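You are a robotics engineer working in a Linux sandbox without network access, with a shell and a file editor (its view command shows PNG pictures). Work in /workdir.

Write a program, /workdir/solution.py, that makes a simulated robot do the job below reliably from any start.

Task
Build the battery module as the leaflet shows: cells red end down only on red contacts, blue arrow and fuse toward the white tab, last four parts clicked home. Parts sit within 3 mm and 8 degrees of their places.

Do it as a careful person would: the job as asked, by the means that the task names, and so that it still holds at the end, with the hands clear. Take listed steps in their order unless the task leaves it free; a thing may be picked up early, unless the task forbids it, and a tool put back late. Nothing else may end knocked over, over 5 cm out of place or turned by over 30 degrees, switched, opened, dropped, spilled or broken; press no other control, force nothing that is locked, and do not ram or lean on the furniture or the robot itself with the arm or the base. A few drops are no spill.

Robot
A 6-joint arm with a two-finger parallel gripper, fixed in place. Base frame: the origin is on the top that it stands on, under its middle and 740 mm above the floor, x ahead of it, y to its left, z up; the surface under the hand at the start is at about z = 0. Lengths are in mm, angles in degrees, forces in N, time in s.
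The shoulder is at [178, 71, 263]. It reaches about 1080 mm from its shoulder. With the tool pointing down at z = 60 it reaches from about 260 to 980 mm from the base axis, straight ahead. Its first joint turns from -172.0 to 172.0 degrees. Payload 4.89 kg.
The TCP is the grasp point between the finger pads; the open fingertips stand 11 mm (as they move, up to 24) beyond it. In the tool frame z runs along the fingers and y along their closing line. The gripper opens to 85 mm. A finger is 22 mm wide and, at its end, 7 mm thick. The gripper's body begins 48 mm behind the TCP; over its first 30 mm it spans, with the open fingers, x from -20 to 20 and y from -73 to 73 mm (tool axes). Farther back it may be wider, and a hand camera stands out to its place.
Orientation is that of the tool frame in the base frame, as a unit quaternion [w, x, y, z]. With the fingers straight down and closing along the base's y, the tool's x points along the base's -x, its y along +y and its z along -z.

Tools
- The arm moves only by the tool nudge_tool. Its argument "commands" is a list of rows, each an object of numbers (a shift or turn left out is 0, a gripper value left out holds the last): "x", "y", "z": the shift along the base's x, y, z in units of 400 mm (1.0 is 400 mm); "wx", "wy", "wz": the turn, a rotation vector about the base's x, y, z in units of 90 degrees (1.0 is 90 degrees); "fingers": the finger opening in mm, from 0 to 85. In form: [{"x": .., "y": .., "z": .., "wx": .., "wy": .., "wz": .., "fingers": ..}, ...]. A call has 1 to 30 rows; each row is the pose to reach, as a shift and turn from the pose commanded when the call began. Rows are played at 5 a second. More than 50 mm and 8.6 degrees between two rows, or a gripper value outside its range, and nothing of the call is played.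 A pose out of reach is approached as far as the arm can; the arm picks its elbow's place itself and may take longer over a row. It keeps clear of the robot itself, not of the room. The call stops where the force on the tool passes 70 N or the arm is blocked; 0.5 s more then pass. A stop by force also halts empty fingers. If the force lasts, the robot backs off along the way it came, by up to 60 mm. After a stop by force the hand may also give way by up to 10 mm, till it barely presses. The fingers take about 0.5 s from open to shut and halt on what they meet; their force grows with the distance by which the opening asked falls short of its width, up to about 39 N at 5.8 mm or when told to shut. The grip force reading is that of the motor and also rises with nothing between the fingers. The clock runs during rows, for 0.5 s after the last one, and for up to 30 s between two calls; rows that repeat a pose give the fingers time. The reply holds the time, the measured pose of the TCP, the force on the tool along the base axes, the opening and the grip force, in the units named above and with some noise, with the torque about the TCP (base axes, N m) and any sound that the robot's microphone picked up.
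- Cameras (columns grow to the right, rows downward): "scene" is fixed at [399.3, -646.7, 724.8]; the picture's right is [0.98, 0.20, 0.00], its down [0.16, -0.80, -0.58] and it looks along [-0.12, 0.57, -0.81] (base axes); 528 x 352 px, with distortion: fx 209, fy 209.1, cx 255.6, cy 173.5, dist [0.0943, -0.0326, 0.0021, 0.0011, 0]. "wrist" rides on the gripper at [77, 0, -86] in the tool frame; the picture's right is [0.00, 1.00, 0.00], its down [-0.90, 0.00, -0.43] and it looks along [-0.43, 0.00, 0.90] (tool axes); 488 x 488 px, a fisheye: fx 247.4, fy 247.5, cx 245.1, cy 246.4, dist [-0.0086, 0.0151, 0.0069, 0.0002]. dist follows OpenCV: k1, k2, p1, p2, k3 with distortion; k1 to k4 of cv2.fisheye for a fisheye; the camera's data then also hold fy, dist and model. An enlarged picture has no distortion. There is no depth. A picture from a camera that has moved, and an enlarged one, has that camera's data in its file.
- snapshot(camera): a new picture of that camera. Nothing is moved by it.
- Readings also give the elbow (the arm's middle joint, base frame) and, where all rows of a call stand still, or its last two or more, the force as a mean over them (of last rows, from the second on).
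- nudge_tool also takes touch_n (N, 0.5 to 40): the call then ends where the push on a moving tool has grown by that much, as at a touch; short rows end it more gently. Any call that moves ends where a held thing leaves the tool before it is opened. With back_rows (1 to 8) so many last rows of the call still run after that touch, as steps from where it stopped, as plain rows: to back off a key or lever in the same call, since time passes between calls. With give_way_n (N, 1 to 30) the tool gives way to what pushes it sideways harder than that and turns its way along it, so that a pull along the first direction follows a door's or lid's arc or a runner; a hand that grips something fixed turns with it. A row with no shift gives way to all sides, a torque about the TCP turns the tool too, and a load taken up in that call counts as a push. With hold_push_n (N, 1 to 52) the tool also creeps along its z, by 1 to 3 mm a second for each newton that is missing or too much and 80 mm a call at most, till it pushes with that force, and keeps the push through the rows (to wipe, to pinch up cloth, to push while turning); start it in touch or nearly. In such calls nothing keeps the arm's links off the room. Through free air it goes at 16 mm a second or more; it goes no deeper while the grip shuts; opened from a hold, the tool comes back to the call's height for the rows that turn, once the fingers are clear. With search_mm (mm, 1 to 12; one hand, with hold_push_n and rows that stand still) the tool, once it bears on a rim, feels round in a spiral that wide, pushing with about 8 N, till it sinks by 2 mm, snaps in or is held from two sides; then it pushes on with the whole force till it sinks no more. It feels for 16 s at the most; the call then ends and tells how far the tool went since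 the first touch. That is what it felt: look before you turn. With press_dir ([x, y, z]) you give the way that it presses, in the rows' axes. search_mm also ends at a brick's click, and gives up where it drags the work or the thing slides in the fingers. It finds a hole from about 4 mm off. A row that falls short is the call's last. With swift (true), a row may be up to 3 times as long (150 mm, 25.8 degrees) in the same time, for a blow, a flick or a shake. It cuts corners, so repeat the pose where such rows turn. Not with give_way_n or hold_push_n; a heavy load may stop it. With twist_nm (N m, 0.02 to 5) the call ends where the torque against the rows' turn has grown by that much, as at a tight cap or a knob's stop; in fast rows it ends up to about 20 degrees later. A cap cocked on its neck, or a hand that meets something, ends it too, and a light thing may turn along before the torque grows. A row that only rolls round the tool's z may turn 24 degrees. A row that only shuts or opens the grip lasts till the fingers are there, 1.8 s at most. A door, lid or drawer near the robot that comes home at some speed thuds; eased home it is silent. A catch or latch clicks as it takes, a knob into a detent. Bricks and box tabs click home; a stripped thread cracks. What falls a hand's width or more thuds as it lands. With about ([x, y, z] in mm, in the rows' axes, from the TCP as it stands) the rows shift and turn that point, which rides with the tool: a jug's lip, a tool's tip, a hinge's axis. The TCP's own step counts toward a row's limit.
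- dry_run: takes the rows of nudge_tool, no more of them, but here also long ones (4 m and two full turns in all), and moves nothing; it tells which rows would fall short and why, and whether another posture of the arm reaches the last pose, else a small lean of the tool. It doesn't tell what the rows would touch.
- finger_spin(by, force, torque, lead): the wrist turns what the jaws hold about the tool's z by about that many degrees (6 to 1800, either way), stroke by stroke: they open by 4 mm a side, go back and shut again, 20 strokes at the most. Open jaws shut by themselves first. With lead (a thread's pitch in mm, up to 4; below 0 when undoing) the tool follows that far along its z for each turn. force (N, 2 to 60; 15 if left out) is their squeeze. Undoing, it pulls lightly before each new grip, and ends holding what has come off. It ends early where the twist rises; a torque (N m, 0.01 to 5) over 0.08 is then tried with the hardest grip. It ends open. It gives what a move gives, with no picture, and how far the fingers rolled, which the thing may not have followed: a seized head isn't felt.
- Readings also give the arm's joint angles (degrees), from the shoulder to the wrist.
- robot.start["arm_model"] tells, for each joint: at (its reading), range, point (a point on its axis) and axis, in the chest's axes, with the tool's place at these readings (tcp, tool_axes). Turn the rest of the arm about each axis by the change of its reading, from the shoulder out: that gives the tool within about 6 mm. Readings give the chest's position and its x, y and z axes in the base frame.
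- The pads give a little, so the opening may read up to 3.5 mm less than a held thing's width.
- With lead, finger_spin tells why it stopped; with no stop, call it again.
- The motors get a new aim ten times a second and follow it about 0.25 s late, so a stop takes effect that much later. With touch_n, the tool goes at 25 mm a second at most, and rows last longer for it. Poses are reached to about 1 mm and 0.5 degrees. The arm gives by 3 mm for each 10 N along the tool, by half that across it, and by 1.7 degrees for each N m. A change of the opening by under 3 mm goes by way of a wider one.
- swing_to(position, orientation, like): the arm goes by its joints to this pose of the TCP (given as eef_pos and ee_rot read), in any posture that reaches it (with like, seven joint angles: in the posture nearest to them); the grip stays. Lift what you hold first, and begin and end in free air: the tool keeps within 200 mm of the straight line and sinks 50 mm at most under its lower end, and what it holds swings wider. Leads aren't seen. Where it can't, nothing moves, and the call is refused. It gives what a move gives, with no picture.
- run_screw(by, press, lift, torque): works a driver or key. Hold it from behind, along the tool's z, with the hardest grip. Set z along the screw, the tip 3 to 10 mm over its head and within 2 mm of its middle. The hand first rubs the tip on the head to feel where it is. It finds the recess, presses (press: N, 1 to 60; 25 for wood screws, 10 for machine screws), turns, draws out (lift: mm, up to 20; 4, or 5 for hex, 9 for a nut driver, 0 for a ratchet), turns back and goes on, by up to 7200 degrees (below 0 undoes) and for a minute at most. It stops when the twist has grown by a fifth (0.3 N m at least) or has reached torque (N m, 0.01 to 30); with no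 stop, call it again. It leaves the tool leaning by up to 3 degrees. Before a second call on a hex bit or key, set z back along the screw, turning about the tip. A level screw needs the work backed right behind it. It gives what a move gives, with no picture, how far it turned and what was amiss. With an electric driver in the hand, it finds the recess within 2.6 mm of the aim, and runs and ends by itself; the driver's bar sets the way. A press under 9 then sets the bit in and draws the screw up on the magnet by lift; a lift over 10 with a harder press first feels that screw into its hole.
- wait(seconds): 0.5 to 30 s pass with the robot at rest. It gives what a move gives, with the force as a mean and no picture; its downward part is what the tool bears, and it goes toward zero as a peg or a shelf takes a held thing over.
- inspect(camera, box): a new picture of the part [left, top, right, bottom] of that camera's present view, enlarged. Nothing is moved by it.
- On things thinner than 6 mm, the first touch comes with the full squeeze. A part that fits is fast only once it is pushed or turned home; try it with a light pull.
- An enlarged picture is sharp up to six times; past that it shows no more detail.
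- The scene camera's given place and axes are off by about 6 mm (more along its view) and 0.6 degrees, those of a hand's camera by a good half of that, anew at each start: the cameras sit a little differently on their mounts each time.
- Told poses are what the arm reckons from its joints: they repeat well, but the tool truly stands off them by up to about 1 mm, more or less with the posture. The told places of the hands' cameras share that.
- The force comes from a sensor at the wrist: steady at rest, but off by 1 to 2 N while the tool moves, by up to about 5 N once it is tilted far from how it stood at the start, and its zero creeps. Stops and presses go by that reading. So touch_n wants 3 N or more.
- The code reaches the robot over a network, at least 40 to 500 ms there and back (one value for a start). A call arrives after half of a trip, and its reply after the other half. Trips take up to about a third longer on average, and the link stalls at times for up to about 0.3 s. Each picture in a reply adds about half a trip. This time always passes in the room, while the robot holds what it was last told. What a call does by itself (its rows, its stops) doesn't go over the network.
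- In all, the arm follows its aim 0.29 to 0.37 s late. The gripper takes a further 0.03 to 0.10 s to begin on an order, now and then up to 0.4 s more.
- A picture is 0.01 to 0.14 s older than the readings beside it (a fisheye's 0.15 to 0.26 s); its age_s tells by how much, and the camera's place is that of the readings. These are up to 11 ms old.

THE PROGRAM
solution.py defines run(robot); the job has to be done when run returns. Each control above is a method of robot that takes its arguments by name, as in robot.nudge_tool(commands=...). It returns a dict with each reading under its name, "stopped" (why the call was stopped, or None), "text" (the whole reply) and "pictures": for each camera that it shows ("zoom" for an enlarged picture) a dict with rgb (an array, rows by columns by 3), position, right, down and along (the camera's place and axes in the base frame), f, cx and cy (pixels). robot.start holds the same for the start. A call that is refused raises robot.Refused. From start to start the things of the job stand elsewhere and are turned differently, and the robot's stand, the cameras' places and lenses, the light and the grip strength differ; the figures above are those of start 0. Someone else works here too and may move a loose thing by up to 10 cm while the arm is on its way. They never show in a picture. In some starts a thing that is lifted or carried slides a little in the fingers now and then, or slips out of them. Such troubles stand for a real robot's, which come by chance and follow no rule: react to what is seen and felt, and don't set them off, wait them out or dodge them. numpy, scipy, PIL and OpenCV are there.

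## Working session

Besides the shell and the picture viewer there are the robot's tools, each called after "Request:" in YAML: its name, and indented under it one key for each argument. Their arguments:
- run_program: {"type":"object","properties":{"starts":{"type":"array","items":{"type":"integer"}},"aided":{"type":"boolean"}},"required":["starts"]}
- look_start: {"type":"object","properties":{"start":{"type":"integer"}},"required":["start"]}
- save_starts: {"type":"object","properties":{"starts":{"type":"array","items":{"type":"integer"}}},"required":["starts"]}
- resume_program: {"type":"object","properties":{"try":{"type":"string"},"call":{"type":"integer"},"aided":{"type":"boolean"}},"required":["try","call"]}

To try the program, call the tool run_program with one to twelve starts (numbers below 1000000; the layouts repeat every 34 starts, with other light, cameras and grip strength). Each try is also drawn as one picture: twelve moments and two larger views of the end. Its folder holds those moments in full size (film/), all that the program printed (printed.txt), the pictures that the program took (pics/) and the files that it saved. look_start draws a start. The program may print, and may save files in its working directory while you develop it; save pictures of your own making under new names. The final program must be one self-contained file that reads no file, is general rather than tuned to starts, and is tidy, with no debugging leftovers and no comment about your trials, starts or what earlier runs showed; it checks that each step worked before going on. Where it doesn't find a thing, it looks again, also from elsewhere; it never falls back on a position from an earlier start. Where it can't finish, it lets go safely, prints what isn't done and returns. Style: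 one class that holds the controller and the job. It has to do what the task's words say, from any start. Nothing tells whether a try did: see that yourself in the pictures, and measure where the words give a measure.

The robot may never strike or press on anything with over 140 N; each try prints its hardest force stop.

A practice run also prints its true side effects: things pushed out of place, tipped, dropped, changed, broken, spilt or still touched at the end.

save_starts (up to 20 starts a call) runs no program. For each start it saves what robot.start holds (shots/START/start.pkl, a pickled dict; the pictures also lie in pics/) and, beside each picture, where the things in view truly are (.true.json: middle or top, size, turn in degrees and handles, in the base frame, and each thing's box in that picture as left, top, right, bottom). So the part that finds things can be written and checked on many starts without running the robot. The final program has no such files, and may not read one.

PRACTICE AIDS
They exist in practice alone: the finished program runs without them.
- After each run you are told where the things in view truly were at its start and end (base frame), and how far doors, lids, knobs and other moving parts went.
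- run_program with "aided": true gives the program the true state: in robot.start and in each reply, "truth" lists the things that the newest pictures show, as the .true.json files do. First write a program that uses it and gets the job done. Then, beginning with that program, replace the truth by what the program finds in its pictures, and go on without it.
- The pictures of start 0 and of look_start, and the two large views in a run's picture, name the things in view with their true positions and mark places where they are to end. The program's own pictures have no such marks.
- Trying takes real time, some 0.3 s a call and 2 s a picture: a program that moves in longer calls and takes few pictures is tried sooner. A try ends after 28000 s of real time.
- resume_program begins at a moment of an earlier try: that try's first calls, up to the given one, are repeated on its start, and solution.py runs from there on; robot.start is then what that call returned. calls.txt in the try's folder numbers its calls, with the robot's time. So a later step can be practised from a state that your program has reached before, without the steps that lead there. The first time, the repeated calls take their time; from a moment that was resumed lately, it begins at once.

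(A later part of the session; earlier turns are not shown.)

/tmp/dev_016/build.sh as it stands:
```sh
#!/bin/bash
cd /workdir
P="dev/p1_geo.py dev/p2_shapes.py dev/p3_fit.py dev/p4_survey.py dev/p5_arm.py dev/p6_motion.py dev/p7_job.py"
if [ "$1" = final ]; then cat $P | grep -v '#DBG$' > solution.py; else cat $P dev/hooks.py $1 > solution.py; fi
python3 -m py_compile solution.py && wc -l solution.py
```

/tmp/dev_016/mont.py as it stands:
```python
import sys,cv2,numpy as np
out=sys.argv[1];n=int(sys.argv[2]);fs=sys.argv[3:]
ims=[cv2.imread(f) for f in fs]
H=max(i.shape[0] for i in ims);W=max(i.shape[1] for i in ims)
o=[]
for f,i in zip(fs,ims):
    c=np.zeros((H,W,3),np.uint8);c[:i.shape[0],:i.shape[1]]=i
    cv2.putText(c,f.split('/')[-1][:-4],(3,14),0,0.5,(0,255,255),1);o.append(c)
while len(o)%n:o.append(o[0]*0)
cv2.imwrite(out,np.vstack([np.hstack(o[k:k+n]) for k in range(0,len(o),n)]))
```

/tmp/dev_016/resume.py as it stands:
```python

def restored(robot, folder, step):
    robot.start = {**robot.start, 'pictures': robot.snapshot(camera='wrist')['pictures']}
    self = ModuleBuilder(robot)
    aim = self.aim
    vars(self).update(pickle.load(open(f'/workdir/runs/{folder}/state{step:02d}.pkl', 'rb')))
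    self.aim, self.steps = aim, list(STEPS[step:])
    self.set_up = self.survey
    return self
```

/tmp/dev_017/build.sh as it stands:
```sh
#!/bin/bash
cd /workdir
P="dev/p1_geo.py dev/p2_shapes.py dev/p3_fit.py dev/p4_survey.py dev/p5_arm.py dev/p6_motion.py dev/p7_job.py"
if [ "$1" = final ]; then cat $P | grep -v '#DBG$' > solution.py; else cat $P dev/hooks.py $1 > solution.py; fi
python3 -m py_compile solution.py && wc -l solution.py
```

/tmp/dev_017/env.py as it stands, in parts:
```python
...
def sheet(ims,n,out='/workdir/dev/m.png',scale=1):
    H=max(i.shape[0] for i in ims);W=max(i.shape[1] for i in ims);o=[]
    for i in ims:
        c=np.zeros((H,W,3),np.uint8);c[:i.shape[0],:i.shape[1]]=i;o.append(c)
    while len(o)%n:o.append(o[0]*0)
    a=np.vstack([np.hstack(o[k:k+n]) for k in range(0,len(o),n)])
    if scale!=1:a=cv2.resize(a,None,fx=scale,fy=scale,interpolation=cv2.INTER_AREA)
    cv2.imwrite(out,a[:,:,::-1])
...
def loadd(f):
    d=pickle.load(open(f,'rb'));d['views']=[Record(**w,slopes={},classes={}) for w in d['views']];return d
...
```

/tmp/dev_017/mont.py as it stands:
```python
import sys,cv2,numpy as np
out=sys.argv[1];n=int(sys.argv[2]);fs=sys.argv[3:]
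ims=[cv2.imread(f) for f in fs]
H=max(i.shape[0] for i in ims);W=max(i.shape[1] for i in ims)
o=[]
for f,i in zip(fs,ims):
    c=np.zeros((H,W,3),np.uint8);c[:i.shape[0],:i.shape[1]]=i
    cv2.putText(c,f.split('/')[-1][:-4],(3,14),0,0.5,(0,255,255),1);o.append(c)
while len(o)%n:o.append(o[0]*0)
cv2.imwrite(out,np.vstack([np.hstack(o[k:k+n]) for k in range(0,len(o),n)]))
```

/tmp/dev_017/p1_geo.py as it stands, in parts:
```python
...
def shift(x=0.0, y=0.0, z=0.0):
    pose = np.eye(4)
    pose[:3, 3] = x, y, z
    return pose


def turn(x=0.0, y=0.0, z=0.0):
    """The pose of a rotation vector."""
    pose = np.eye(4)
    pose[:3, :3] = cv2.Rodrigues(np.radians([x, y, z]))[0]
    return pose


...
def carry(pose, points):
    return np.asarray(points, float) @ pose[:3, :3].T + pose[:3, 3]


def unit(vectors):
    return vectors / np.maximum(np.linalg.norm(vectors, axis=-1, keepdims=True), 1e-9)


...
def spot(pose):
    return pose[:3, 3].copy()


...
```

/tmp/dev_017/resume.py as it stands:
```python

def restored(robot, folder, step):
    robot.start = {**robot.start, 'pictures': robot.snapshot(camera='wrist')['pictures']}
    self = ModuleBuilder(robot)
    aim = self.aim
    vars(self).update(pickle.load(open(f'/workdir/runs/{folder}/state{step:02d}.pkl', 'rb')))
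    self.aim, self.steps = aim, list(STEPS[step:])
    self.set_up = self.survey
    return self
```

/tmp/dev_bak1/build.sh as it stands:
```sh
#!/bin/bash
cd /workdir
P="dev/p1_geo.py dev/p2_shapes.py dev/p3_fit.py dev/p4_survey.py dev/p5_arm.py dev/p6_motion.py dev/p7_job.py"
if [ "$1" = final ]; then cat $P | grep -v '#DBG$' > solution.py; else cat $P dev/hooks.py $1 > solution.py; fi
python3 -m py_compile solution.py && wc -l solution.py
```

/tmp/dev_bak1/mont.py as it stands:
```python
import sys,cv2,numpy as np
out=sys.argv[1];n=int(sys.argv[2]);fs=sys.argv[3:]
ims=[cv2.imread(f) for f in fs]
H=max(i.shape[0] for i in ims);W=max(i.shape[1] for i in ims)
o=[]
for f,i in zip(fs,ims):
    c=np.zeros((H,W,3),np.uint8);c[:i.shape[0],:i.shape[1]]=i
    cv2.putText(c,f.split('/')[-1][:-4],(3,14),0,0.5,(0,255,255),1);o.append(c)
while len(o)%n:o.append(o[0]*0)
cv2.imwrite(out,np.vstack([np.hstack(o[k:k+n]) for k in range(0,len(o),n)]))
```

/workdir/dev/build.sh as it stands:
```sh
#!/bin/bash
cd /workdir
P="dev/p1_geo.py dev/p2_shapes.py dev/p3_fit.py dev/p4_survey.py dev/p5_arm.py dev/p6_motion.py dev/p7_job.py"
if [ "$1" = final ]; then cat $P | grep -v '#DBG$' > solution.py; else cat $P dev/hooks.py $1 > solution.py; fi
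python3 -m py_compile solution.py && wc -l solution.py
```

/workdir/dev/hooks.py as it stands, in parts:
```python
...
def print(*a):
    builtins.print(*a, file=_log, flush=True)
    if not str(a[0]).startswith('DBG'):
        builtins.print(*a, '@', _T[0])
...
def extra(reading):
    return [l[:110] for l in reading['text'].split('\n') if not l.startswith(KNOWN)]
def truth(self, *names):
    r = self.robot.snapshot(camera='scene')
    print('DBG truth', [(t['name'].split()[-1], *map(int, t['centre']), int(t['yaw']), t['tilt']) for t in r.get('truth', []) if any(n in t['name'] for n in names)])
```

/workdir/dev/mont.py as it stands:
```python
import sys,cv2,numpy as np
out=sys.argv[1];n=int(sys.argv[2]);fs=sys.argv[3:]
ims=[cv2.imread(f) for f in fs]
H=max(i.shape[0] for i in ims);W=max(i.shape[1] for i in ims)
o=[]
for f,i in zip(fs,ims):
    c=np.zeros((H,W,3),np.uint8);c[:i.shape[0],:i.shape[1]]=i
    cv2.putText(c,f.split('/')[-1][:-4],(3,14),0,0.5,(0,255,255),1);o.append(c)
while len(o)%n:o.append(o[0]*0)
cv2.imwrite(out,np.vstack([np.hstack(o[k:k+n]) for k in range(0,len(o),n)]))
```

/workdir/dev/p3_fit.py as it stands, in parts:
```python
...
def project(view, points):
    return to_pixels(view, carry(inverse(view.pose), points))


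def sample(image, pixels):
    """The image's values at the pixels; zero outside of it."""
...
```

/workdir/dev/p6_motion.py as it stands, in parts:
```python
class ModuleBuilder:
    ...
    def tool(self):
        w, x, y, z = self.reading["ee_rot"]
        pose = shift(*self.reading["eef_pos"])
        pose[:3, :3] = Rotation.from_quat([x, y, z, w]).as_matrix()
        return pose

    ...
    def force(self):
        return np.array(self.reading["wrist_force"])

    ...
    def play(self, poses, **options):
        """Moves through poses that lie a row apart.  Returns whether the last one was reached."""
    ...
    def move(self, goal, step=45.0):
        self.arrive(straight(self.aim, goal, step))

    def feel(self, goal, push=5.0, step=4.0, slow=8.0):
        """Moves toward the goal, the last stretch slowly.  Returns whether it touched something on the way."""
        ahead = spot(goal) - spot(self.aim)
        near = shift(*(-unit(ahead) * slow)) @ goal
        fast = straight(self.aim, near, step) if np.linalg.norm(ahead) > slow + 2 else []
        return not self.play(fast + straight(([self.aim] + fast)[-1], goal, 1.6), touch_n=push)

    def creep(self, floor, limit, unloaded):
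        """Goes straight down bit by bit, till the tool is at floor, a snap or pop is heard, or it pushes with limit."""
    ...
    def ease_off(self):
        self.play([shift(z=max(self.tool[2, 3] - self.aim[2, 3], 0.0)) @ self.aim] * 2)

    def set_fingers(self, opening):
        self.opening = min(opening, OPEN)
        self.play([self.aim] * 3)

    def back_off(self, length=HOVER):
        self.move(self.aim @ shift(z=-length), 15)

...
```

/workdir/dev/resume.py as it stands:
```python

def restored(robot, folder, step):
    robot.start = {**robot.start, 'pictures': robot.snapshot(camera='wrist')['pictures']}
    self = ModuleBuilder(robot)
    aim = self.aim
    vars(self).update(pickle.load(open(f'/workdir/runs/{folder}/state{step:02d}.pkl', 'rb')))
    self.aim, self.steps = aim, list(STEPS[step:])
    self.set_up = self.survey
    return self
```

```bash
cd /workdir && grep -n -E ' 10(4[5-9]|5|6|7[0-6])[0-9]?\.[0-9] s' runs/020_start116/calls.txt | cut -d: -f2- | tr '\n' ';'; echo; head -3 runs/020_start116/calls.txt; tail -2 runs/020_start116/calls.txt; ls runs/020_start116/state*; for r in 105 108 113 124 145 160 164 165; do echo == $r; grep -A22 'in hand lid' runs/017_start$r/log.txt | grep -B4 -A1 heard | tail -6 | cut -c1-100; done
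```

```text
715 1045.7 s nudge_tool;716 1045.7 s inspect;717 1047.7 s nudge_tool;718 1049.8 s nudge_tool;719 1050.7 s nudge_tool;720 1051.6 s nudge_tool;721 1052.5 s nudge_tool;722 1053.4 s nudge_tool;723 1054.3 s nudge_tool;724 1055.2 s nudge_tool;725 1056.1 s nudge_tool;726 1057.0 s nudge_tool;727 1057.9 s nudge_tool;728 1058.8 s nudge_tool;729 1059.7 s nudge_tool;730 1060.6 s nudge_tool;731 1061.5 s nudge_tool;732 1062.4 s nudge_tool;733 1063.3 s nudge_tool;734 1064.2 s nudge_tool;735 1065.1 s nudge_tool;736 1066.0 s nudge_tool;737 1066.9 s nudge_tool;738 1067.8 s nudge_tool;739 1068.7 s nudge_tool;740 1069.8 s nudge_tool;741 1071.7 s nudge_tool;742 1073.2 s nudge_tool;743 1073.3 s dry_run;744 1074.6 s nudge_tool;745 1074.6 s inspect;746 1075.0 s dry_run;
1 1.5 s nudge_tool
2 1.6 s snapshot
3 3.9 s dry_run
1100 1408.4 s nudge_tool
1101 1409.8 s nudge_tool
runs/020_start116/state12.pkl
runs/020_start116/state13.pkl
== 105
DBG creep 6.8 [-0.8  0.7  7.6]
DBG creep 6.8 [-0.4  0.6  9.7]
DBG creep 6.7 [-1.5  1.2 11.7]
DBG creep 6.7 [-1.1  1.  12. ]
DBG heard: snap 4 nudge_tool
DBG creep 5.9 [-1.4  1.7 12.9]
== 108
DBG creep 5.8 [ 0.8 -0.8  7.3]
DBG creep 5.7 [ 2.  -0.7  9.9]
DBG creep 5.7 [ 2.  -0.9  9.7]
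DBG creep 5.5 [ 1.2 -0.9 11.8]
DBG heard: snap 4 nudge_tool
DBG creep 4.4 [ 1.2  0.  12.2]
== 113
DBG creep 6.4 [-0.9  0.8  8.1]
DBG creep 6.4 [-0.1  1.1 10.5]
DBG creep 6.3 [-1.7  1.  12.5]
DBG creep 6.3 [-1.4  1.  12.6]
DBG heard: snap 4 nudge_tool
DBG creep 5.4 [-0.4  0.5 12.2]
== 124
DBG creep 6.1 [ 0.1  0.5 10.3]
DBG creep 6.1 [ 0.1 -0.6 12.2]
DBG creep 6.1 [ 0.6 -0.7 12.1]
DBG creep 6.0 [ 1.1  0.4 13.9]
DBG heard: snap 4 nudge_tool
DBG creep 5.3 [-0.3  0.8 14.4]
== 145
DBG creep 6.3 [-0.3  1.2  7.9]
DBG creep 6.3 [-0.3  1.   8.1]
DBG creep 6.2 [-1.   1.8 10.5]
DBG creep 6.1 [ 0.5  1.8 12.2]
DBG heard: snap 4 nudge_tool
DBG creep 5.2 [-0.2  1.3 12.5]
== 160
DBG creep 7.0 [-0.9  0.3  8. ]
DBG creep 6.9 [-1.3  0.7 10.4]
DBG creep 6.9 [-1.4 -0.1 12.3]
DBG creep 6.9 [-1.4 -0.2 12.3]
DBG heard: snap 4 nudge_tool
DBG creep 6.0 [-1.2  1.3 12.9]
== 164
DBG creep 5.3 [-1.5 -0.1  9.4]
DBG creep 5.3 [-0.6 -0.1  8.9]
DBG creep 5.4 [-1.2  0.3 11.4]
DBG creep 5.2 [-1.4  0.1 13.4]
DBG heard: snap 4 nudge_tool
DBG creep 4.6 [-2.4  0.4 14.4]
== 165
DBG creep 6.9 [-1.2  1.9  7.7]
DBG creep 6.8 [0.1 1.1 9.9]
DBG creep 6.8 [-0.8  2.2 12.1]
DBG creep 6.9 [-1.2  2.  12.3]
DBG heard: snap 4 nudge_tool
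DBG creep 6.0 [-1.9  1.9 12.7]
```

```bash
cd /workdir && cat > /tmp/extra.py <<'EOF'
exec(open('/workdir/dev/resume.py').read())
def run(robot):
    print('start', extra(robot.start), robot.start['wrist_force'])
    self = restored(robot, '020_start116', 13)
    self.opening = 0.0
    truth(self, 'case', 'lid', 'base')
    z = self.tool[2, 3]
    for k in range(16):
        self.play([shift(z=0.8) @ self.aim] * 2)
        print('DBG up', round(self.tool[2, 3] - z, 1), self.force, self.gap, self.snaps, self.reading['wrist_torque'])
        if self.force[2] < -6: break
    truth(self, 'case', 'lid', 'base')
    for k in range(30):
        self.play([shift(z=-0.8) @ self.aim] * 2)
        print('DBG down', round(self.tool[2, 3] - z, 1), self.force, self.gap, self.snaps)
        if self.force[2] > 18: break
    truth(self, 'case', 'lid', 'base')
EOF
dev/build.sh /tmp/extra.py
```

```text
1819 solution.py
```

Request:
resume_program:
  try: "runs/020_start116"
  call: 730
  aided: true

```text
start 116: the program ran to its end; ended at 1083 s after 50 calls; force stops 0; side effects: none; picture: runs/021_start116/film.png
truly, at the start (base frame, mm): green battery cell middle [798.0, -241.0, 33.0], turned 157.0 degrees; green battery cell middle [676.0, -303.0, 39.0], turned 143.0 degrees; green battery cell middle [644.0, -382.0, 33.0], turned -24.0 degrees; green battery cell middle [523.0, -323.0, 33.0], turned 153.0 degrees; green battery cell middle [702.0, -247.0, 39.0], turned -148.0 degrees; green battery cell middle [554.0, -99.0, 33.0], turned -22.0 degrees; green battery cell middle [493.0, -139.0, 33.0], turned 95.0 degrees; bus plate middle [351.0, -137.0, 27.0], turned 28.0 degrees; spacer sleeve middle [234.0, -246.0, 13.0], turned 37.0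 degrees; guard board middle [248.0, -359.0, 16.0], turned 34.0 degrees; retainer cap middle [48.0, -517.0, 9.0], turned -51.0 degrees; orange fuse middle [55.0, -241.0, 5.0], turned 158.0 degrees; module case middle [541.0, -413.0, 68.0], turned -158.0 degrees; module lid middle [48.0, -392.0, 7.0], turned -168.0 degrees; board rest middle [206.0, -375.0, 5.0], turned 177.0 degrees; module leaflet middle [486.0, -606.0, 133.0], turned 173.0 degrees
truly, at the end (base frame, mm): green battery cell middle [377.0, -325.0, 48.0], turned -20.0 degrees; green battery cell middle [423.0, -298.0, 48.0], turned -40.0 degrees; green battery cell middle [376.0, -298.0, 48.0], turned 143.0 degrees; green battery cell middle [423.0, -324.0, 48.0], turned 117.0 degrees; green battery cell middle [399.0, -283.0, 48.0], turned -98.0 degrees; green battery cell middle [399.0, -338.0, 48.0], turned 82.0 degrees; bus plate middle [399.0, -313.0, 100.0], turned -179.0 degrees; spacer sleeve middle [399.0, -312.0, 98.0], turned 68.0 degrees; guard board middle [399.0, -312.0, 121.0], turned -179.0 degrees; retainer cap middle [399.0, -313.0, 123.0], turned -93.0 degrees; orange fuse middle [398.0, -287.0, 132.0], turned -179.0 degrees; module case middle [487.0, -145.0, 68.0], turned -10.0 degrees; module lid middle [48.0, -392.0, 7.0], turned -168.0 degrees; cell rack middle [650.0, -275.0, 9.0], turned -180.0 degrees
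start ['stops so far: 1'] [-0.5, -0.7, 0.4] @ 0
```

```bash
cd /workdir && grep 'built cell' runs/017_start105/log.txt | cut -c1-170; grep 'locate sleeve' runs/017_start124/log.txt | head -5 | cut -c1-170; python3 dev/mont.py dev/m.png 4 runs/020_start116/d004.jpg runs/020_start116/d005.jpg runs/020_start116/d006.jpg runs/020_start116/d007.jpg runs/020_start116/d008.jpg runs/020_start116/d010.jpg runs/020_start116/d011.jpg runs/020_start116/d012.jpg
```

```text
DBG 4 t73 built cell 0.93 [ 577.9 -249.2   48.7] tilt 0.2 [ 0.5 -0.8  0.3] [ 0.1 -0.2  0. ] | true-est [-0.9  2.2  0.3] tilt 0 yaw -115.0
DBG 8 t105 built cell 0.91 [ 601.2 -288.5   48.7] tilt 0.4 [0.5 0.3 0.3] [-0.1 -0.3  0.1] | true-est [-0.2  1.5  0.3] tilt 0 yaw 123.0
DBG 12 t135 built cell 0.91 [ 623.1 -248.6   48.2] tilt 0.4 [-0.9 -0.2 -0.2] [ 0.  -0.4  0.1] | true-est [-0.1  1.6  0.8] tilt 0 yaw -108.0
DBG 20 t207 built cell 0.86 [ 600.5 -234.8   49.2] tilt 179.6 [-0.7  0.1  0.8] [ 0.  -0.4 -0. ] | true-est [-0.5  1.8 -1.2] tilt 180 yaw -70.0
DBG 29 t295 built cell 0.84 [ 577.  -275.5   48.7] tilt 179.6 [-0.6 -0.   0.3] [-0.2 -0.3 -0.1] | true-est [-1.   2.5 -0.7] tilt 180 yaw 18.0
DBG 38 t381 built cell 0.82 [ 623.8 -275.4   48.8] tilt 179.7 [-0.6  0.   0.4] [-0.1 -0.3 -0.2] | true-est [-0.8  1.4 -0.8] tilt 180 yaw 64.0
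DBG 44 t442 built cell 0.21 [ 600.7 -262.2   48.5] tilt 0.3 [-0.1 -0.2  0.1] [ 0.2 -0.2 -0. ] | true-est [ -0.7 -24.8  -0.5] tilt 0 yaw 124.0
DBG 45 t447 built cell 0.25 [ 599.4 -261.6   49. ] tilt 0.3 [-1.3  0.3  0.6] [ 0.1 -0.3 -0. ] | true-est [  0.6 -25.4  -1. ] tilt 0 yaw 124.0
DBG 53 t539 built cell 0.95 [ 600.6 -261.3   48.8] tilt 0.6 [-0.2  0.3  0.4] [-0.5 -0.2 -0. ] | true-est [-0.6  1.3 -0.8] tilt 0 yaw -10.0
DBG 56 t690 locate sleeve 0.70 [ 636.1 -558.7   13. ] tilt 0.0 [0.7] | true-est [ 0.9 -1.3  0. ] tilt 0 yaw -158.0
DBG 57 t694 locate sleeve 0.69 [ 636.1 -558.7   13. ] tilt 0.0 [0.69] | true-est [ 0.9 -1.3  0. ] tilt 0 yaw -158.0
DBG 60 t783 locate sleeve 0.18 [ 639.1 -569.5   16.3] tilt 5.6 [0.13] | true-est [ 0.9 -2.5 -0.3] tilt 90 yaw -172.0
DBG 61 t789 locate sleeve 0.12 [ 642.1 -572.3   11.8] tilt 7.6 [0.1] | true-est [-2.1  0.3  4.2] tilt 90 yaw -172.0
DBG 63 t798 locate sleeve 0.60 [ 639.4 -570.8   15.7] tilt 90.0 [0.6] | true-est [ 0.6 -1.2  0.3] tilt 90 yaw -172.0
```

View /workdir/dev/m.png

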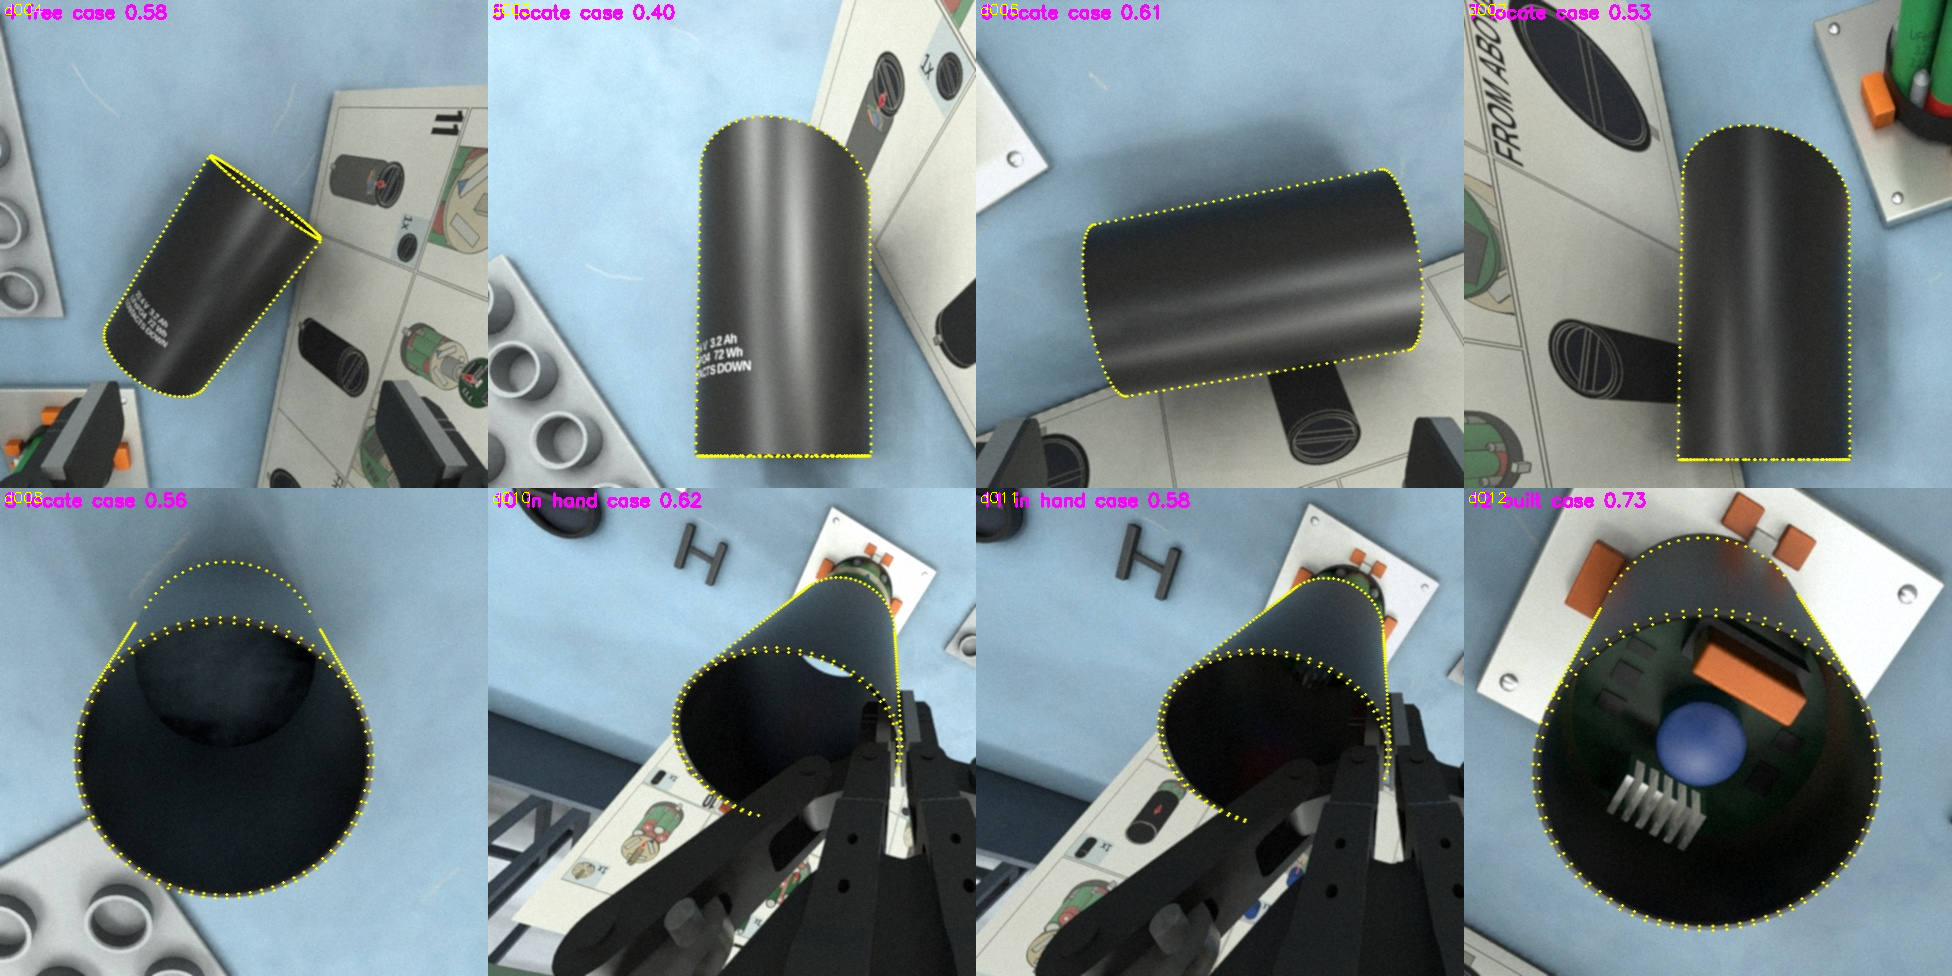

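```bash
cd /workdir && tail -22 runs/017_start108/calls.txt | tr '\n' ';'; grep -E 'Trouble|in hand lid|built lid' runs/017_start108/log.txt | cut -c1-120; cat > /tmp/extra.py <<'EOF'
exec(open('/workdir/dev/resume.py').read())
def run(robot):
    print('start', extra(robot.start), robot.start['wrist_force'], robot.start['finger_gap'])
    self = restored(robot, '017_start108', 13)
    self.opening = 0.0
    self.snaps = 4
    home = self.tool
    def say(w): print('DBG', w, spot(self.tool) - spot(home), self.force, self.gap, self.snaps)
    truth(self, 'case', 'lid', 'base')
    def popit(d):
        for k in range(25):
            self.play([shift(*d) @ self.aim] * 2); say('side')
            if self.snaps < 4 or np.linalg.norm(self.force[:2]) > 25: break
    def press():
        for k in range(14):
            self.play([shift(z=-0.8) @ self.aim]); say('down')
            if self.force[2] > 22 or self.snaps == 4: break
    self.play([home] * 2)
    popit((0.4, 0, 0))
    truth(self, 'case', 'lid', 'base')
    self.play([home] * 3); say('home')
    press()
    truth(self, 'case', 'lid', 'base')
    if self.snaps < 4:
        self.play([home] * 2)
        self.feel(shift(z=9) @ home, 6); say('lifted')
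        truth(self, 'case', 'lid', 'base')
        self.feel(shift(z=3) @ home, 4); say('lowered')
        press()
        truth(self, 'case', 'lid', 'base')
    self.play([home] * 3); say('home')
    popit((0, 0, 0.6))
    truth(self, 'case', 'lid', 'base')
    self.play([home] * 3); say('home')
    press()
EOF
dev/build.sh /tmp/extra.py
```

```text
543 933.8 s nudge_tool;544 934.9 s nudge_tool;545 936.1 s nudge_tool;546 937.3 s nudge_tool;547 938.5 s nudge_tool;548 939.8 s nudge_tool;549 941.0 s nudge_tool;550 942.2 s nudge_tool;551 943.3 s nudge_tool;552 944.5 s nudge_tool;553 945.7 s nudge_tool;554 947.0 s nudge_tool;555 948.1 s nudge_tool;556 949.3 s nudge_tool;557 950.7 s nudge_tool;558 952.5 s nudge_tool;559 954.5 s nudge_tool;560 954.9 s dry_run;561 956.7 s nudge_tool;562 957.0 s inspect;563 959.1 s nudge_tool;564 960.8 s nudge_tool;Trouble: the cap has left the fingers.
Trouble: the cap does not sit in its place.
DBG 78 t929 in hand lid 0.75 [ 550.9 -261.4  186.1] tilt 2.1 [-1.6  1.   0.5] [0.1 2.3 0.1] | true-est [-0.9  0.4  0.9] 
DBG 79 t957 built lid 0.90 [ 549.6 -260.5  160.6] tilt 0.4 [ 0.4 -0.7 -0.5] [0.2 0.3 0.3] | true-est [-0.6  0.5  0.4] ti
1837 solution.py
```

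```bash
cd /workdir && grep -c Trouble runs/017_start{113,145,160,164,165}/log.txt; for r in 113 145 160 164; do tail -10 runs/017_start$r/calls.txt | tr '\n' ';'; echo; done
```

```text
runs/017_start113/log.txt:1
runs/017_start145/log.txt:0
runs/017_start160/log.txt:1
runs/017_start164/log.txt:0
runs/017_start165/log.txt:0
553 826.9 s nudge_tool;554 827.9 s nudge_tool;555 829.1 s nudge_tool;556 830.8 s nudge_tool;557 832.4 s nudge_tool;558 832.5 s dry_run;559 834.0 s nudge_tool;560 834.1 s inspect;561 835.9 s nudge_tool;562 837.4 s nudge_tool;
517 716.2 s nudge_tool;518 717.1 s nudge_tool;519 718.2 s nudge_tool;520 719.5 s nudge_tool;521 721.3 s nudge_tool;522 721.3 s dry_run;523 722.6 s nudge_tool;524 722.7 s inspect;525 724.3 s nudge_tool;526 725.6 s nudge_tool;
523 757.9 s nudge_tool;524 758.9 s nudge_tool;525 760.0 s nudge_tool;526 761.6 s nudge_tool;527 763.3 s nudge_tool;528 763.4 s dry_run;529 764.8 s nudge_tool;530 764.9 s inspect;531 766.6 s nudge_tool;532 768.0 s nudge_tool;
538 937.2 s nudge_tool;539 938.4 s nudge_tool;540 939.8 s nudge_tool;541 941.7 s nudge_tool;542 943.5 s nudge_tool;543 943.9 s dry_run;544 945.5 s nudge_tool;545 946.0 s inspect;546 948.0 s nudge_tool;547 949.6 s nudge_tool;
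```

```bash
cd /workdir && sed -i "s/017_start108/017_start145/" /tmp/extra.py && dev/build.sh /tmp/extra.py
```

```text
1837 solution.py
```

Request:
resume_program:
  try: "runs/017_start145"
  call: 519
  aided: true

```text
start 145: the program ran to its end; ended at 790 s after 77 calls; force stops 0; side effects: module lid is still touched; picture: runs/022_start145/film.png
truly, at the start (base frame, mm): green battery cell middle [857.0, -283.0, 33.0], turned -94.0 degrees; green battery cell middle [713.0, -249.0, 39.0], turned 144.0 degrees; green battery cell middle [661.0, -250.0, 39.0], turned 167.0 degrees; green battery cell middle [550.0, -262.0, 17.0], turned 84.0 degrees; green battery cell middle [799.0, -133.0, 13.0], turned 166.0 degrees; green battery cell middle [686.0, -193.0, 39.0], turned -124.0 degrees; green battery cell middle [531.0, -59.0, 33.0], turned 29.0 degrees; bus plate middle [447.0, -111.0, 27.0], turned -77.0 degrees; spacer sleeve middle [227.0, -82.0, 13.0], turned -34.0 degrees; guard board middle [427.0, -409.0, 10.0], turned -54.0 degrees; retainer cap middle [228.0, -148.0, 9.0], turned 120.0 degrees; orange fuse middle [312.0, -151.0, 5.0], turned 0.0 degrees; module case middle [692.0, -422.0, 68.0], turned -114.0 degrees; module lid middle [128.0, -353.0, 7.0], turned 74.0 degrees; module leaflet middle [393.0, -597.0, 133.0], turned 179.0 degrees; contact base middle [450.0, -256.0, 22.0], turned 180.0 degrees
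truly, at the end (base frame, mm): module case middle [450.0, -260.0, 92.0], turned -125.0 degrees; module lid middle [450.0, -261.0, 161.0], turned 75.0 degrees; contact base middle [451.0, -257.0, 22.0], turned -180.0 degrees; board rest middle [300.0, -310.0, 5.0], turned 180.0 degrees; cell rack middle [686.0, -221.0, 9.0], turned -179.0 degrees; fuse block middle [195.0, -245.0, 9.0], turned 180.0 degrees; module leaflet middle [393.0, -597.0, 133.0], turned 179.0 degrees
start [] [0.2, 0.1, -0.1] 6.0 @ 0
```

```bash
cd /workdir && cat runs/022_start145/log.txt | cut -c1-200
```

```text
start [] [0.2, 0.1, -0.1] 6.0
DBG truth [('case', 450, -261, 92, -125, 0), ('lid', 450, -261, 161, 75, 0), ('base', 450, -257, 22, -180, 0)]
DBG side [0. 0. 0.] [-0.1  0.2  0.1] 6.0 4
DBG side [0. 0. 0.] [0.1 0.4 0.3] 6.0 4
DBG side [0. 0. 0.] [0.  0.4 0. ] 6.0 4
DBG side [0.5 0.4 0.1] [-1.3 -0.8 -0.2] 6.0 4
DBG side [0.5 0.4 0.1] [-1.  -0.8 -0.4] 6.0 4
DBG side [ 1.4  0.  -0.1] [-2.  -0.2  0.7] 6.0 4
DBG side [ 1.4  0.  -0.1] [-1.8 -0.4  0.3] 6.0 4
DBG side [1.8 0.3 0. ] [-1.7 -0.4 -0.1] 6.0 4
DBG side [2.6 0.1 0.6] [-2.5  0.7 -0.1] 6.0 4
DBG side [2.8 0.3 0.7] [-3.   0.5  2.1] 6.0 4
DBG side [2.9 0.3 0.7] [-3.2  0.3  1.9] 6.0 4
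DBG side [3.  0.4 0.7] [-2.8  0.1  2. ] 6.0 4
DBG side [3.8 0.1 0.8] [-2.7  0.3  2.1] 6.0 4
DBG side [4.  0.1 0.9] [-2.6  0.3  2.2] 6.0 4
DBG side [4.3 0.2 0.9] [-2.6  0.1  2.4] 6.0 4
DBG side [4.6 0.  1.1] [-2.8  0.2  1.9] 6.0 4
DBG side [4.9 0.  1.2] [-2.9  0.1  1.8] 6.0 4
DBG side [ 5.3 -0.1  1.5] [-2.9  0.4  1.9] 6.0 4
DBG side [ 5.6 -0.2  1.6] [-2.8  0.7  1.3] 6.0 4
DBG heard: pop 3 nudge_tool
DBG side [ 6.7 -0.4  1.4] [-1.9  0.7  3.8] 6.0 3
DBG truth [('case', 454, -261, 94, -125, 2), ('lid', 457, -261, 163, 75, 2), ('base', 451, -257, 22, -180, 0)]
DBG home [-0.6  0.4  0.8] [1.8 1.  1.6] 6.0 3
DBG down [-0.2  0.3 -0.4] [1.9 0.9 2.5] 6.0 3
DBG down [-0.2  0.3 -0.4] [1.9 1.1 2.5] 6.0 3
DBG down [-0.1  0.2 -0.4] [1.2 1.2 5. ] 6.0 3
DBG down [ 0.   0.1 -0.5] [0.4 1.6 7.6] 6.0 3
DBG down [ 0.2  0.  -0.5] [ 0.   2.3 10.4] 6.0 3
DBG down [ 0.2  0.  -0.5] [ 0.1  2.1 10.2] 6.0 3
DBG down [-0.2 -0.4 -0.4] [ 0.8  3.5 12.4] 6.0 3
DBG down [ 0.  -0.1 -0.5] [-0.1  1.9 14.5] 6.0 3
DBG down [ 0.  -0.5 -0.5] [-0.1  3.9 17.1] 6.0 3
DBG down [ 0.2 -0.2 -0.5] [-0.5  2.2 17.2] 6.0 3
DBG down [-0.1 -0.3 -0.6] [ 0.2  3.3 19.4] 6.0 3
DBG down [ 0.3 -0.1 -1.4] [-0.7  2.9 20.1] 6.0 3
DBG down [-0.1 -0.4 -1.9] [ 0.6  3.4 20.1] 6.0 3
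DBG down [ 0.1 -0.6 -2.6] [-0.3  3.  20.6] 6.0 3
DBG truth [('case', 451, -261, 92, -125, 0), ('lid', 451, -261, 161, 75, 0), ('base', 451, -257, 22, -180, 0)]
DBG lifted [-1.   0.6  8.4] [ 0.6  0.1 -2.5] 6.0 3
DBG truth [('case', 450, -260, 103, -125, 0), ('lid', 450, -260, 172, 75, 0), ('base', 450, -257, 22, -180, 0)]
DBG lowered [-0.6  0.7  3. ] [ 0.9  0.2 -1.4] 6.0 3
DBG down [-0.7  0.5  1.4] [ 0.7  0.3 -1.2] 6.0 3
DBG down [-0.7  0.5  1.1] [ 0.6  0.6 -1.3] 6.0 3
DBG down [-0.6  0.4 -0.2] [ 0.6 -0.4 -1. ] 6.0 3
DBG down [-0.6  0.4 -0.5] [ 0.6 -0.2 -1.1] 6.0 3
DBG down [-0.7  0.1 -1.1] [ 0.7 -0.2  0.3] 6.0 3
DBG down [-0.6  0.  -1.3] [ 0.3 -0.4  2.4] 6.0 3
DBG down [-0.6  0.  -1.4] [ 0.5 -0.4  3. ] 6.0 3
DBG down [-0.4  0.4 -2.6] [0.8 1.2 3.8] 6.0 3
DBG down [-0.2  0.4 -2.7] [0.5 1.6 5.4] 6.0 3
DBG down [-0.4  0.2 -2.7] [1.5 2.8 8.1] 6.0 3
DBG down [-0.4  0.1 -2.7] [1.4 2.6 7.4] 6.0 3
DBG down [-0.1  0.1 -2.7] [-0.2  2.8 10. ] 6.0 3
DBG down [-0.2 -0.1 -2.8] [ 0.3  3.4 12.1] 6.0 3
DBG down [ 0.   0.3 -2.8] [ 0.   2.1 14.7] 6.0 3
DBG truth [('case', 450, -260, 92, -125, 0), ('lid', 451, -260, 161, 75, 0), ('base', 450, -257, 22, -180, 0)]
DBG home [-0.2  0.  -0.8] [ 1.1 -0.2 -1.7] 6.0 3
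DBG side [-0.5  0.   0. ] [ 0.7  0.  -2.2] 6.0 3
DBG truth [('case', 450, -260, 95, -125, 0), ('lid', 450, -260, 164, 75, 0), ('base', 450, -257, 22, -180, 0)]
DBG home [-0.5  0.  -0.4] [ 1.2 -0.3 -2. ] 6.0 3
DBG down [-0.5 -0.1 -0.9] [ 0.8 -0.2 -2.1] 6.0 3
DBG down [-0.4 -0.1 -1.4] [ 1.  -0.1  0.6] 6.0 3
DBG down [-0.3  0.  -1.5] [ 1.1 -0.4  1.6] 6.0 3
DBG down [-0.2  0.2 -2.3] [0.9 0.7 2.5] 6.0 3
DBG down [ 0.   0.3 -2.4] [0.2 1.3 5. ] 6.0 3
DBG down [ 0.   0.3 -2.4] [0.7 1.  4.8] 6.0 3
DBG down [ 0.1  0.2 -2.4] [0.  1.8 7.7] 6.0 3
DBG down [-0.1  0.  -2.5] [ 0.6  2.8 10.2] 6.0 3
DBG down [ 0.   0.3 -2.5] [-0.2  1.8 12.4] 6.0 3
DBG down [ 0.1  0.3 -2.5] [-0.3  1.3 12.3] 6.0 3
DBG down [ 0.  -0.1 -2.5] [ 0.2  3.7 15.6] 6.0 3
DBG down [ 0.2  0.2 -2.5] [-1.1  2.  17.6] 6.0 3
DBG down [ 0.   0.1 -2.6] [ 0.   2.9 20.1] 6.0 3
DBG down [ 0.   0.1 -2.6] [ 0.   2.8 19.9] 6.0 3
```

```bash
cd /workdir && sed -n 498,512p runs/017_start145/calls.txt | tr '\n' ';'; grep -A3 'in hand lid' runs/017_start145/log.txt | tail -4 | cut -c1-150; grep -A30 'in hand lid' runs/017_start145/log.txt | grep -c creep; cat > /tmp/lidx.py <<'EOF'
exec(open('/workdir/dev/resume.py').read())
def run(robot):
    self = restored(robot, '017_start145', 13)
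    self.opening = 0.0
    home = self.tool
    self.play([shift(*OFF) @ home @ turn(*TILT)] * 3)
    self.creep(home[2, 3] - 10, LIMIT, 0)
    print('held', spot(self.tool) - spot(home), self.force, self.snaps)
    self.ease_off()
    self.set_fingers(12)
    self.back_off(30)
    if LIMIT < 10:
        self.set_fingers(0)
        self.move(shift(z=-18) @ self.aim)
        self.creep(self.aim[2, 3] - 14, 26, 0)
        print('pressed', spot(self.tool) - spot(home), self.force, self.snaps)
        self.back_off(30)
EOF
(cat /tmp/lidx.py; echo 'OFF,TILT,LIMIT=(0.9,-0.6,0),(1.5,1.5,0),26') > /tmp/extra.py; dev/build.sh /tmp/extra.py
```

```text
498 692.2 s nudge_tool;499 695.3 s nudge_tool;500 696.8 s nudge_tool;501 698.5 s nudge_tool;502 698.7 s dry_run;503 702.4 s nudge_tool;504 702.4 s inspect;505 704.1 s nudge_tool;506 706.2 s nudge_tool;507 707.1 s nudge_tool;508 708.0 s nudge_tool;509 708.9 s nudge_tool;510 709.8 s nudge_tool;511 710.8 s nudge_tool;512 711.7 s nudge_tool;DBG 75 t702 in hand lid 0.85 [ 449.8 -260.6  186.4] tilt 0.4 [ 0.2 -0.1  1. ] [ 0.   0.2 -0.1] | true-est [-0.8 -0.4  0.6] tilt 0 yaw 75.0
DBG felt [-0.1 -0.1  4.1] [0.5 0.8 0.3] False
DBG creep 9.2 [0.3 1.2 0.7]
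DBG creep 8.7 [0.2 1.7 1.9]
12
1820 solution.py
```

Request:
resume_program:
  try: "runs/017_start145"
  call: 506

```text
start 145: the program ran to its end; ended at 735 s after 30 calls; force stops 0; side effects: none; picture: runs/023_start145/film.png
truly, at the start (base frame, mm): green battery cell middle [857.0, -283.0, 33.0], turned -94.0 degrees; green battery cell middle [713.0, -249.0, 39.0], turned 144.0 degrees; green battery cell middle [661.0, -250.0, 39.0], turned 167.0 degrees; green battery cell middle [550.0, -262.0, 17.0], turned 84.0 degrees; green battery cell middle [799.0, -133.0, 13.0], turned 166.0 degrees; green battery cell middle [686.0, -193.0, 39.0], turned -124.0 degrees; green battery cell middle [531.0, -59.0, 33.0], turned 29.0 degrees; bus plate middle [447.0, -111.0, 27.0], turned -77.0 degrees; spacer sleeve middle [227.0, -82.0, 13.0], turned -34.0 degrees; guard board middle [427.0, -409.0, 10.0], turned -54.0 degrees; retainer cap middle [228.0, -148.0, 9.0], turned 120.0 degrees; orange fuse middle [312.0, -151.0, 5.0], turned 0.0 degrees; module case middle [692.0, -422.0, 68.0], turned -114.0 degrees; module lid middle [128.0, -353.0, 7.0], turned 74.0 degrees; module leaflet middle [393.0, -597.0, 133.0], turned 179.0 degrees; contact base middle [450.0, -256.0, 22.0], turned 180.0 degrees
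truly, at the end (base frame, mm): module case middle [450.0, -260.0, 92.0], turned -125.0 degrees; module lid middle [450.0, -260.0, 161.0], turned 75.0 degrees; contact base middle [450.0, -257.0, 22.0], turned -180.0 degrees; board rest middle [300.0, -310.0, 5.0], turned 180.0 degrees; cell rack middle [686.0, -221.0, 9.0], turned -179.0 degrees; fuse block middle [195.0, -245.0, 9.0], turned 180.0 degrees; module leaflet middle [393.0, -597.0, 133.0], turned 179.0 degrees
held [ 1.8 -0.8 -9.1] [-2.2  3.6 27.4] 3 @ 730.5
```

```bash
cd /workdir && cat runs/023_start145/log.txt | cut -c1-100 | tr '\n' ';'; (cat /tmp/lidx.py; echo 'OFF,TILT,LIMIT=(0.9,-0.6,0),(1.5,1.5,0),3.5') > /tmp/extra.py; dev/build.sh /tmp/extra.py
```

```text
DBG creep 8.8 [ 0.5  0.4 -0.6];DBG creep 8.8 [ 0.1  0.5 -0.2];DBG creep 7.6 [ 0.2  1.1 -0.6];DBG creep 7.1 [0.4 1.  0.9];DBG creep 6.9 [0.3 0.9 2. ];DBG creep 6.5 [0.  1.2 4.2];DBG creep 6.4 [-0.3  1.3  4.4];DBG creep 6.2 [-0.5  2.2  7.5];DBG creep 6.2 [-0.3  1.9  7.3];DBG creep 6.1 [0.1 0.9 9.3];DBG heard: snap, pop 3 nudge_tool;DBG creep 5.1 [-1.1  2.4 10.5];DBG creep 5.0 [-0.7  1.2 12.7];DBG creep 5.0 [-0.6  1.3 12.7];DBG creep 5.0 [-1.5  2.5 16.1];DBG creep 4.9 [-1.5  1.4 18. ];DBG creep 4.9 [-0.5  2.4 20. ];DBG creep 4.9 [-0.3  2.5 19.8];DBG creep 4.2 [-1.3  1.8 21. ];DBG creep 3.5 [-1.7  1.8 21. ];DBG creep 2.2 [-1.3  1.6 21.2];DBG creep 1.4 [-1.5  1.6 20.9];DBG creep 1.1 [-1.   1.8 22.7];DBG creep 1.0 [-2.1  2.4 25.4];DBG creep 0.9 [-2.   2.3 25.3];DBG creep 0.9 [-2.2  3.6 27.4];held [ 1.8 -0.8 -9.1] [-2.2  3.6 27.4] 3;1820 solution.py
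```

Request:
resume_program:
  try: "runs/017_start145"
  call: 506

```text
start 145: the program ran to its end; ended at 736 s after 29 calls; force stops 0; side effects: none; picture: runs/024_start145/film.png
truly, at the start (base frame, mm): green battery cell middle [857.0, -283.0, 33.0], turned -94.0 degrees; green battery cell middle [713.0, -249.0, 39.0], turned 144.0 degrees; green battery cell middle [661.0, -250.0, 39.0], turned 167.0 degrees; green battery cell middle [550.0, -262.0, 17.0], turned 84.0 degrees; green battery cell middle [799.0, -133.0, 13.0], turned 166.0 degrees; green battery cell middle [686.0, -193.0, 39.0], turned -124.0 degrees; green battery cell middle [531.0, -59.0, 33.0], turned 29.0 degrees; bus plate middle [447.0, -111.0, 27.0], turned -77.0 degrees; spacer sleeve middle [227.0, -82.0, 13.0], turned -34.0 degrees; guard board middle [427.0, -409.0, 10.0], turned -54.0 degrees; retainer cap middle [228.0, -148.0, 9.0], turned 120.0 degrees; orange fuse middle [312.0, -151.0, 5.0], turned 0.0 degrees; module case middle [692.0, -422.0, 68.0], turned -114.0 degrees; module lid middle [128.0, -353.0, 7.0], turned 74.0 degrees; module leaflet middle [393.0, -597.0, 133.0], turned 179.0 degrees; contact base middle [450.0, -256.0, 22.0], turned 180.0 degrees
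truly, at the end (base frame, mm): module case middle [450.0, -260.0, 92.0], turned -125.0 degrees; module lid middle [450.0, -260.0, 161.0], turned 75.0 degrees; contact base middle [450.0, -257.0, 22.0], turned -180.0 degrees; board rest middle [300.0, -310.0, 5.0], turned 180.0 degrees; cell rack middle [686.0, -221.0, 9.0], turned -179.0 degrees; fuse block middle [195.0, -245.0, 9.0], turned 180.0 degrees; module leaflet middle [393.0, -597.0, 133.0], turned 179.0 degrees
held [ 1.2  0.1 -3.5] [0.1 1.2 4.4] 3 @ 713.2
pressed [ 1.9 -1.   1.9] [-0.7  0.9 13.9] 4 @ 734.0
```

```bash
cd /workdir && cat > /tmp/t2.py <<'EOF'
exec(open('/workdir/dev/env.py').read())
ims=[]
for f in ('020_start116/d004','020_start116/d005','019_start116/d007','019_start116/d018','020_start116/d007'):
    d=loadd(f'/workdir/runs/{f}.pkl'); p=d['pose']
    for v in d['views'][-1:]:
        A,Z=np.meshgrid(np.radians(np.arange(0,360,1.0)),np.arange(136,0,-0.5))
        P=carry(p,np.dstack([42.8*np.cos(A),42.8*np.sin(A),Z]))
        n=np.dstack([np.cos(A),np.sin(A),0*A])@p[:3,:3].T
        vis=np.sum(n*unit(spot(v.pose)-P),-1)>0.25
        im=sample(v.rgb,project(v,P))*vis[...,None]; im[::20,::6]=(255,255,0); ims.append(im.astype(np.uint8))
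sheet(ims,3)
EOF
python3 /tmp/t2.py
```

```text
(no output)
```

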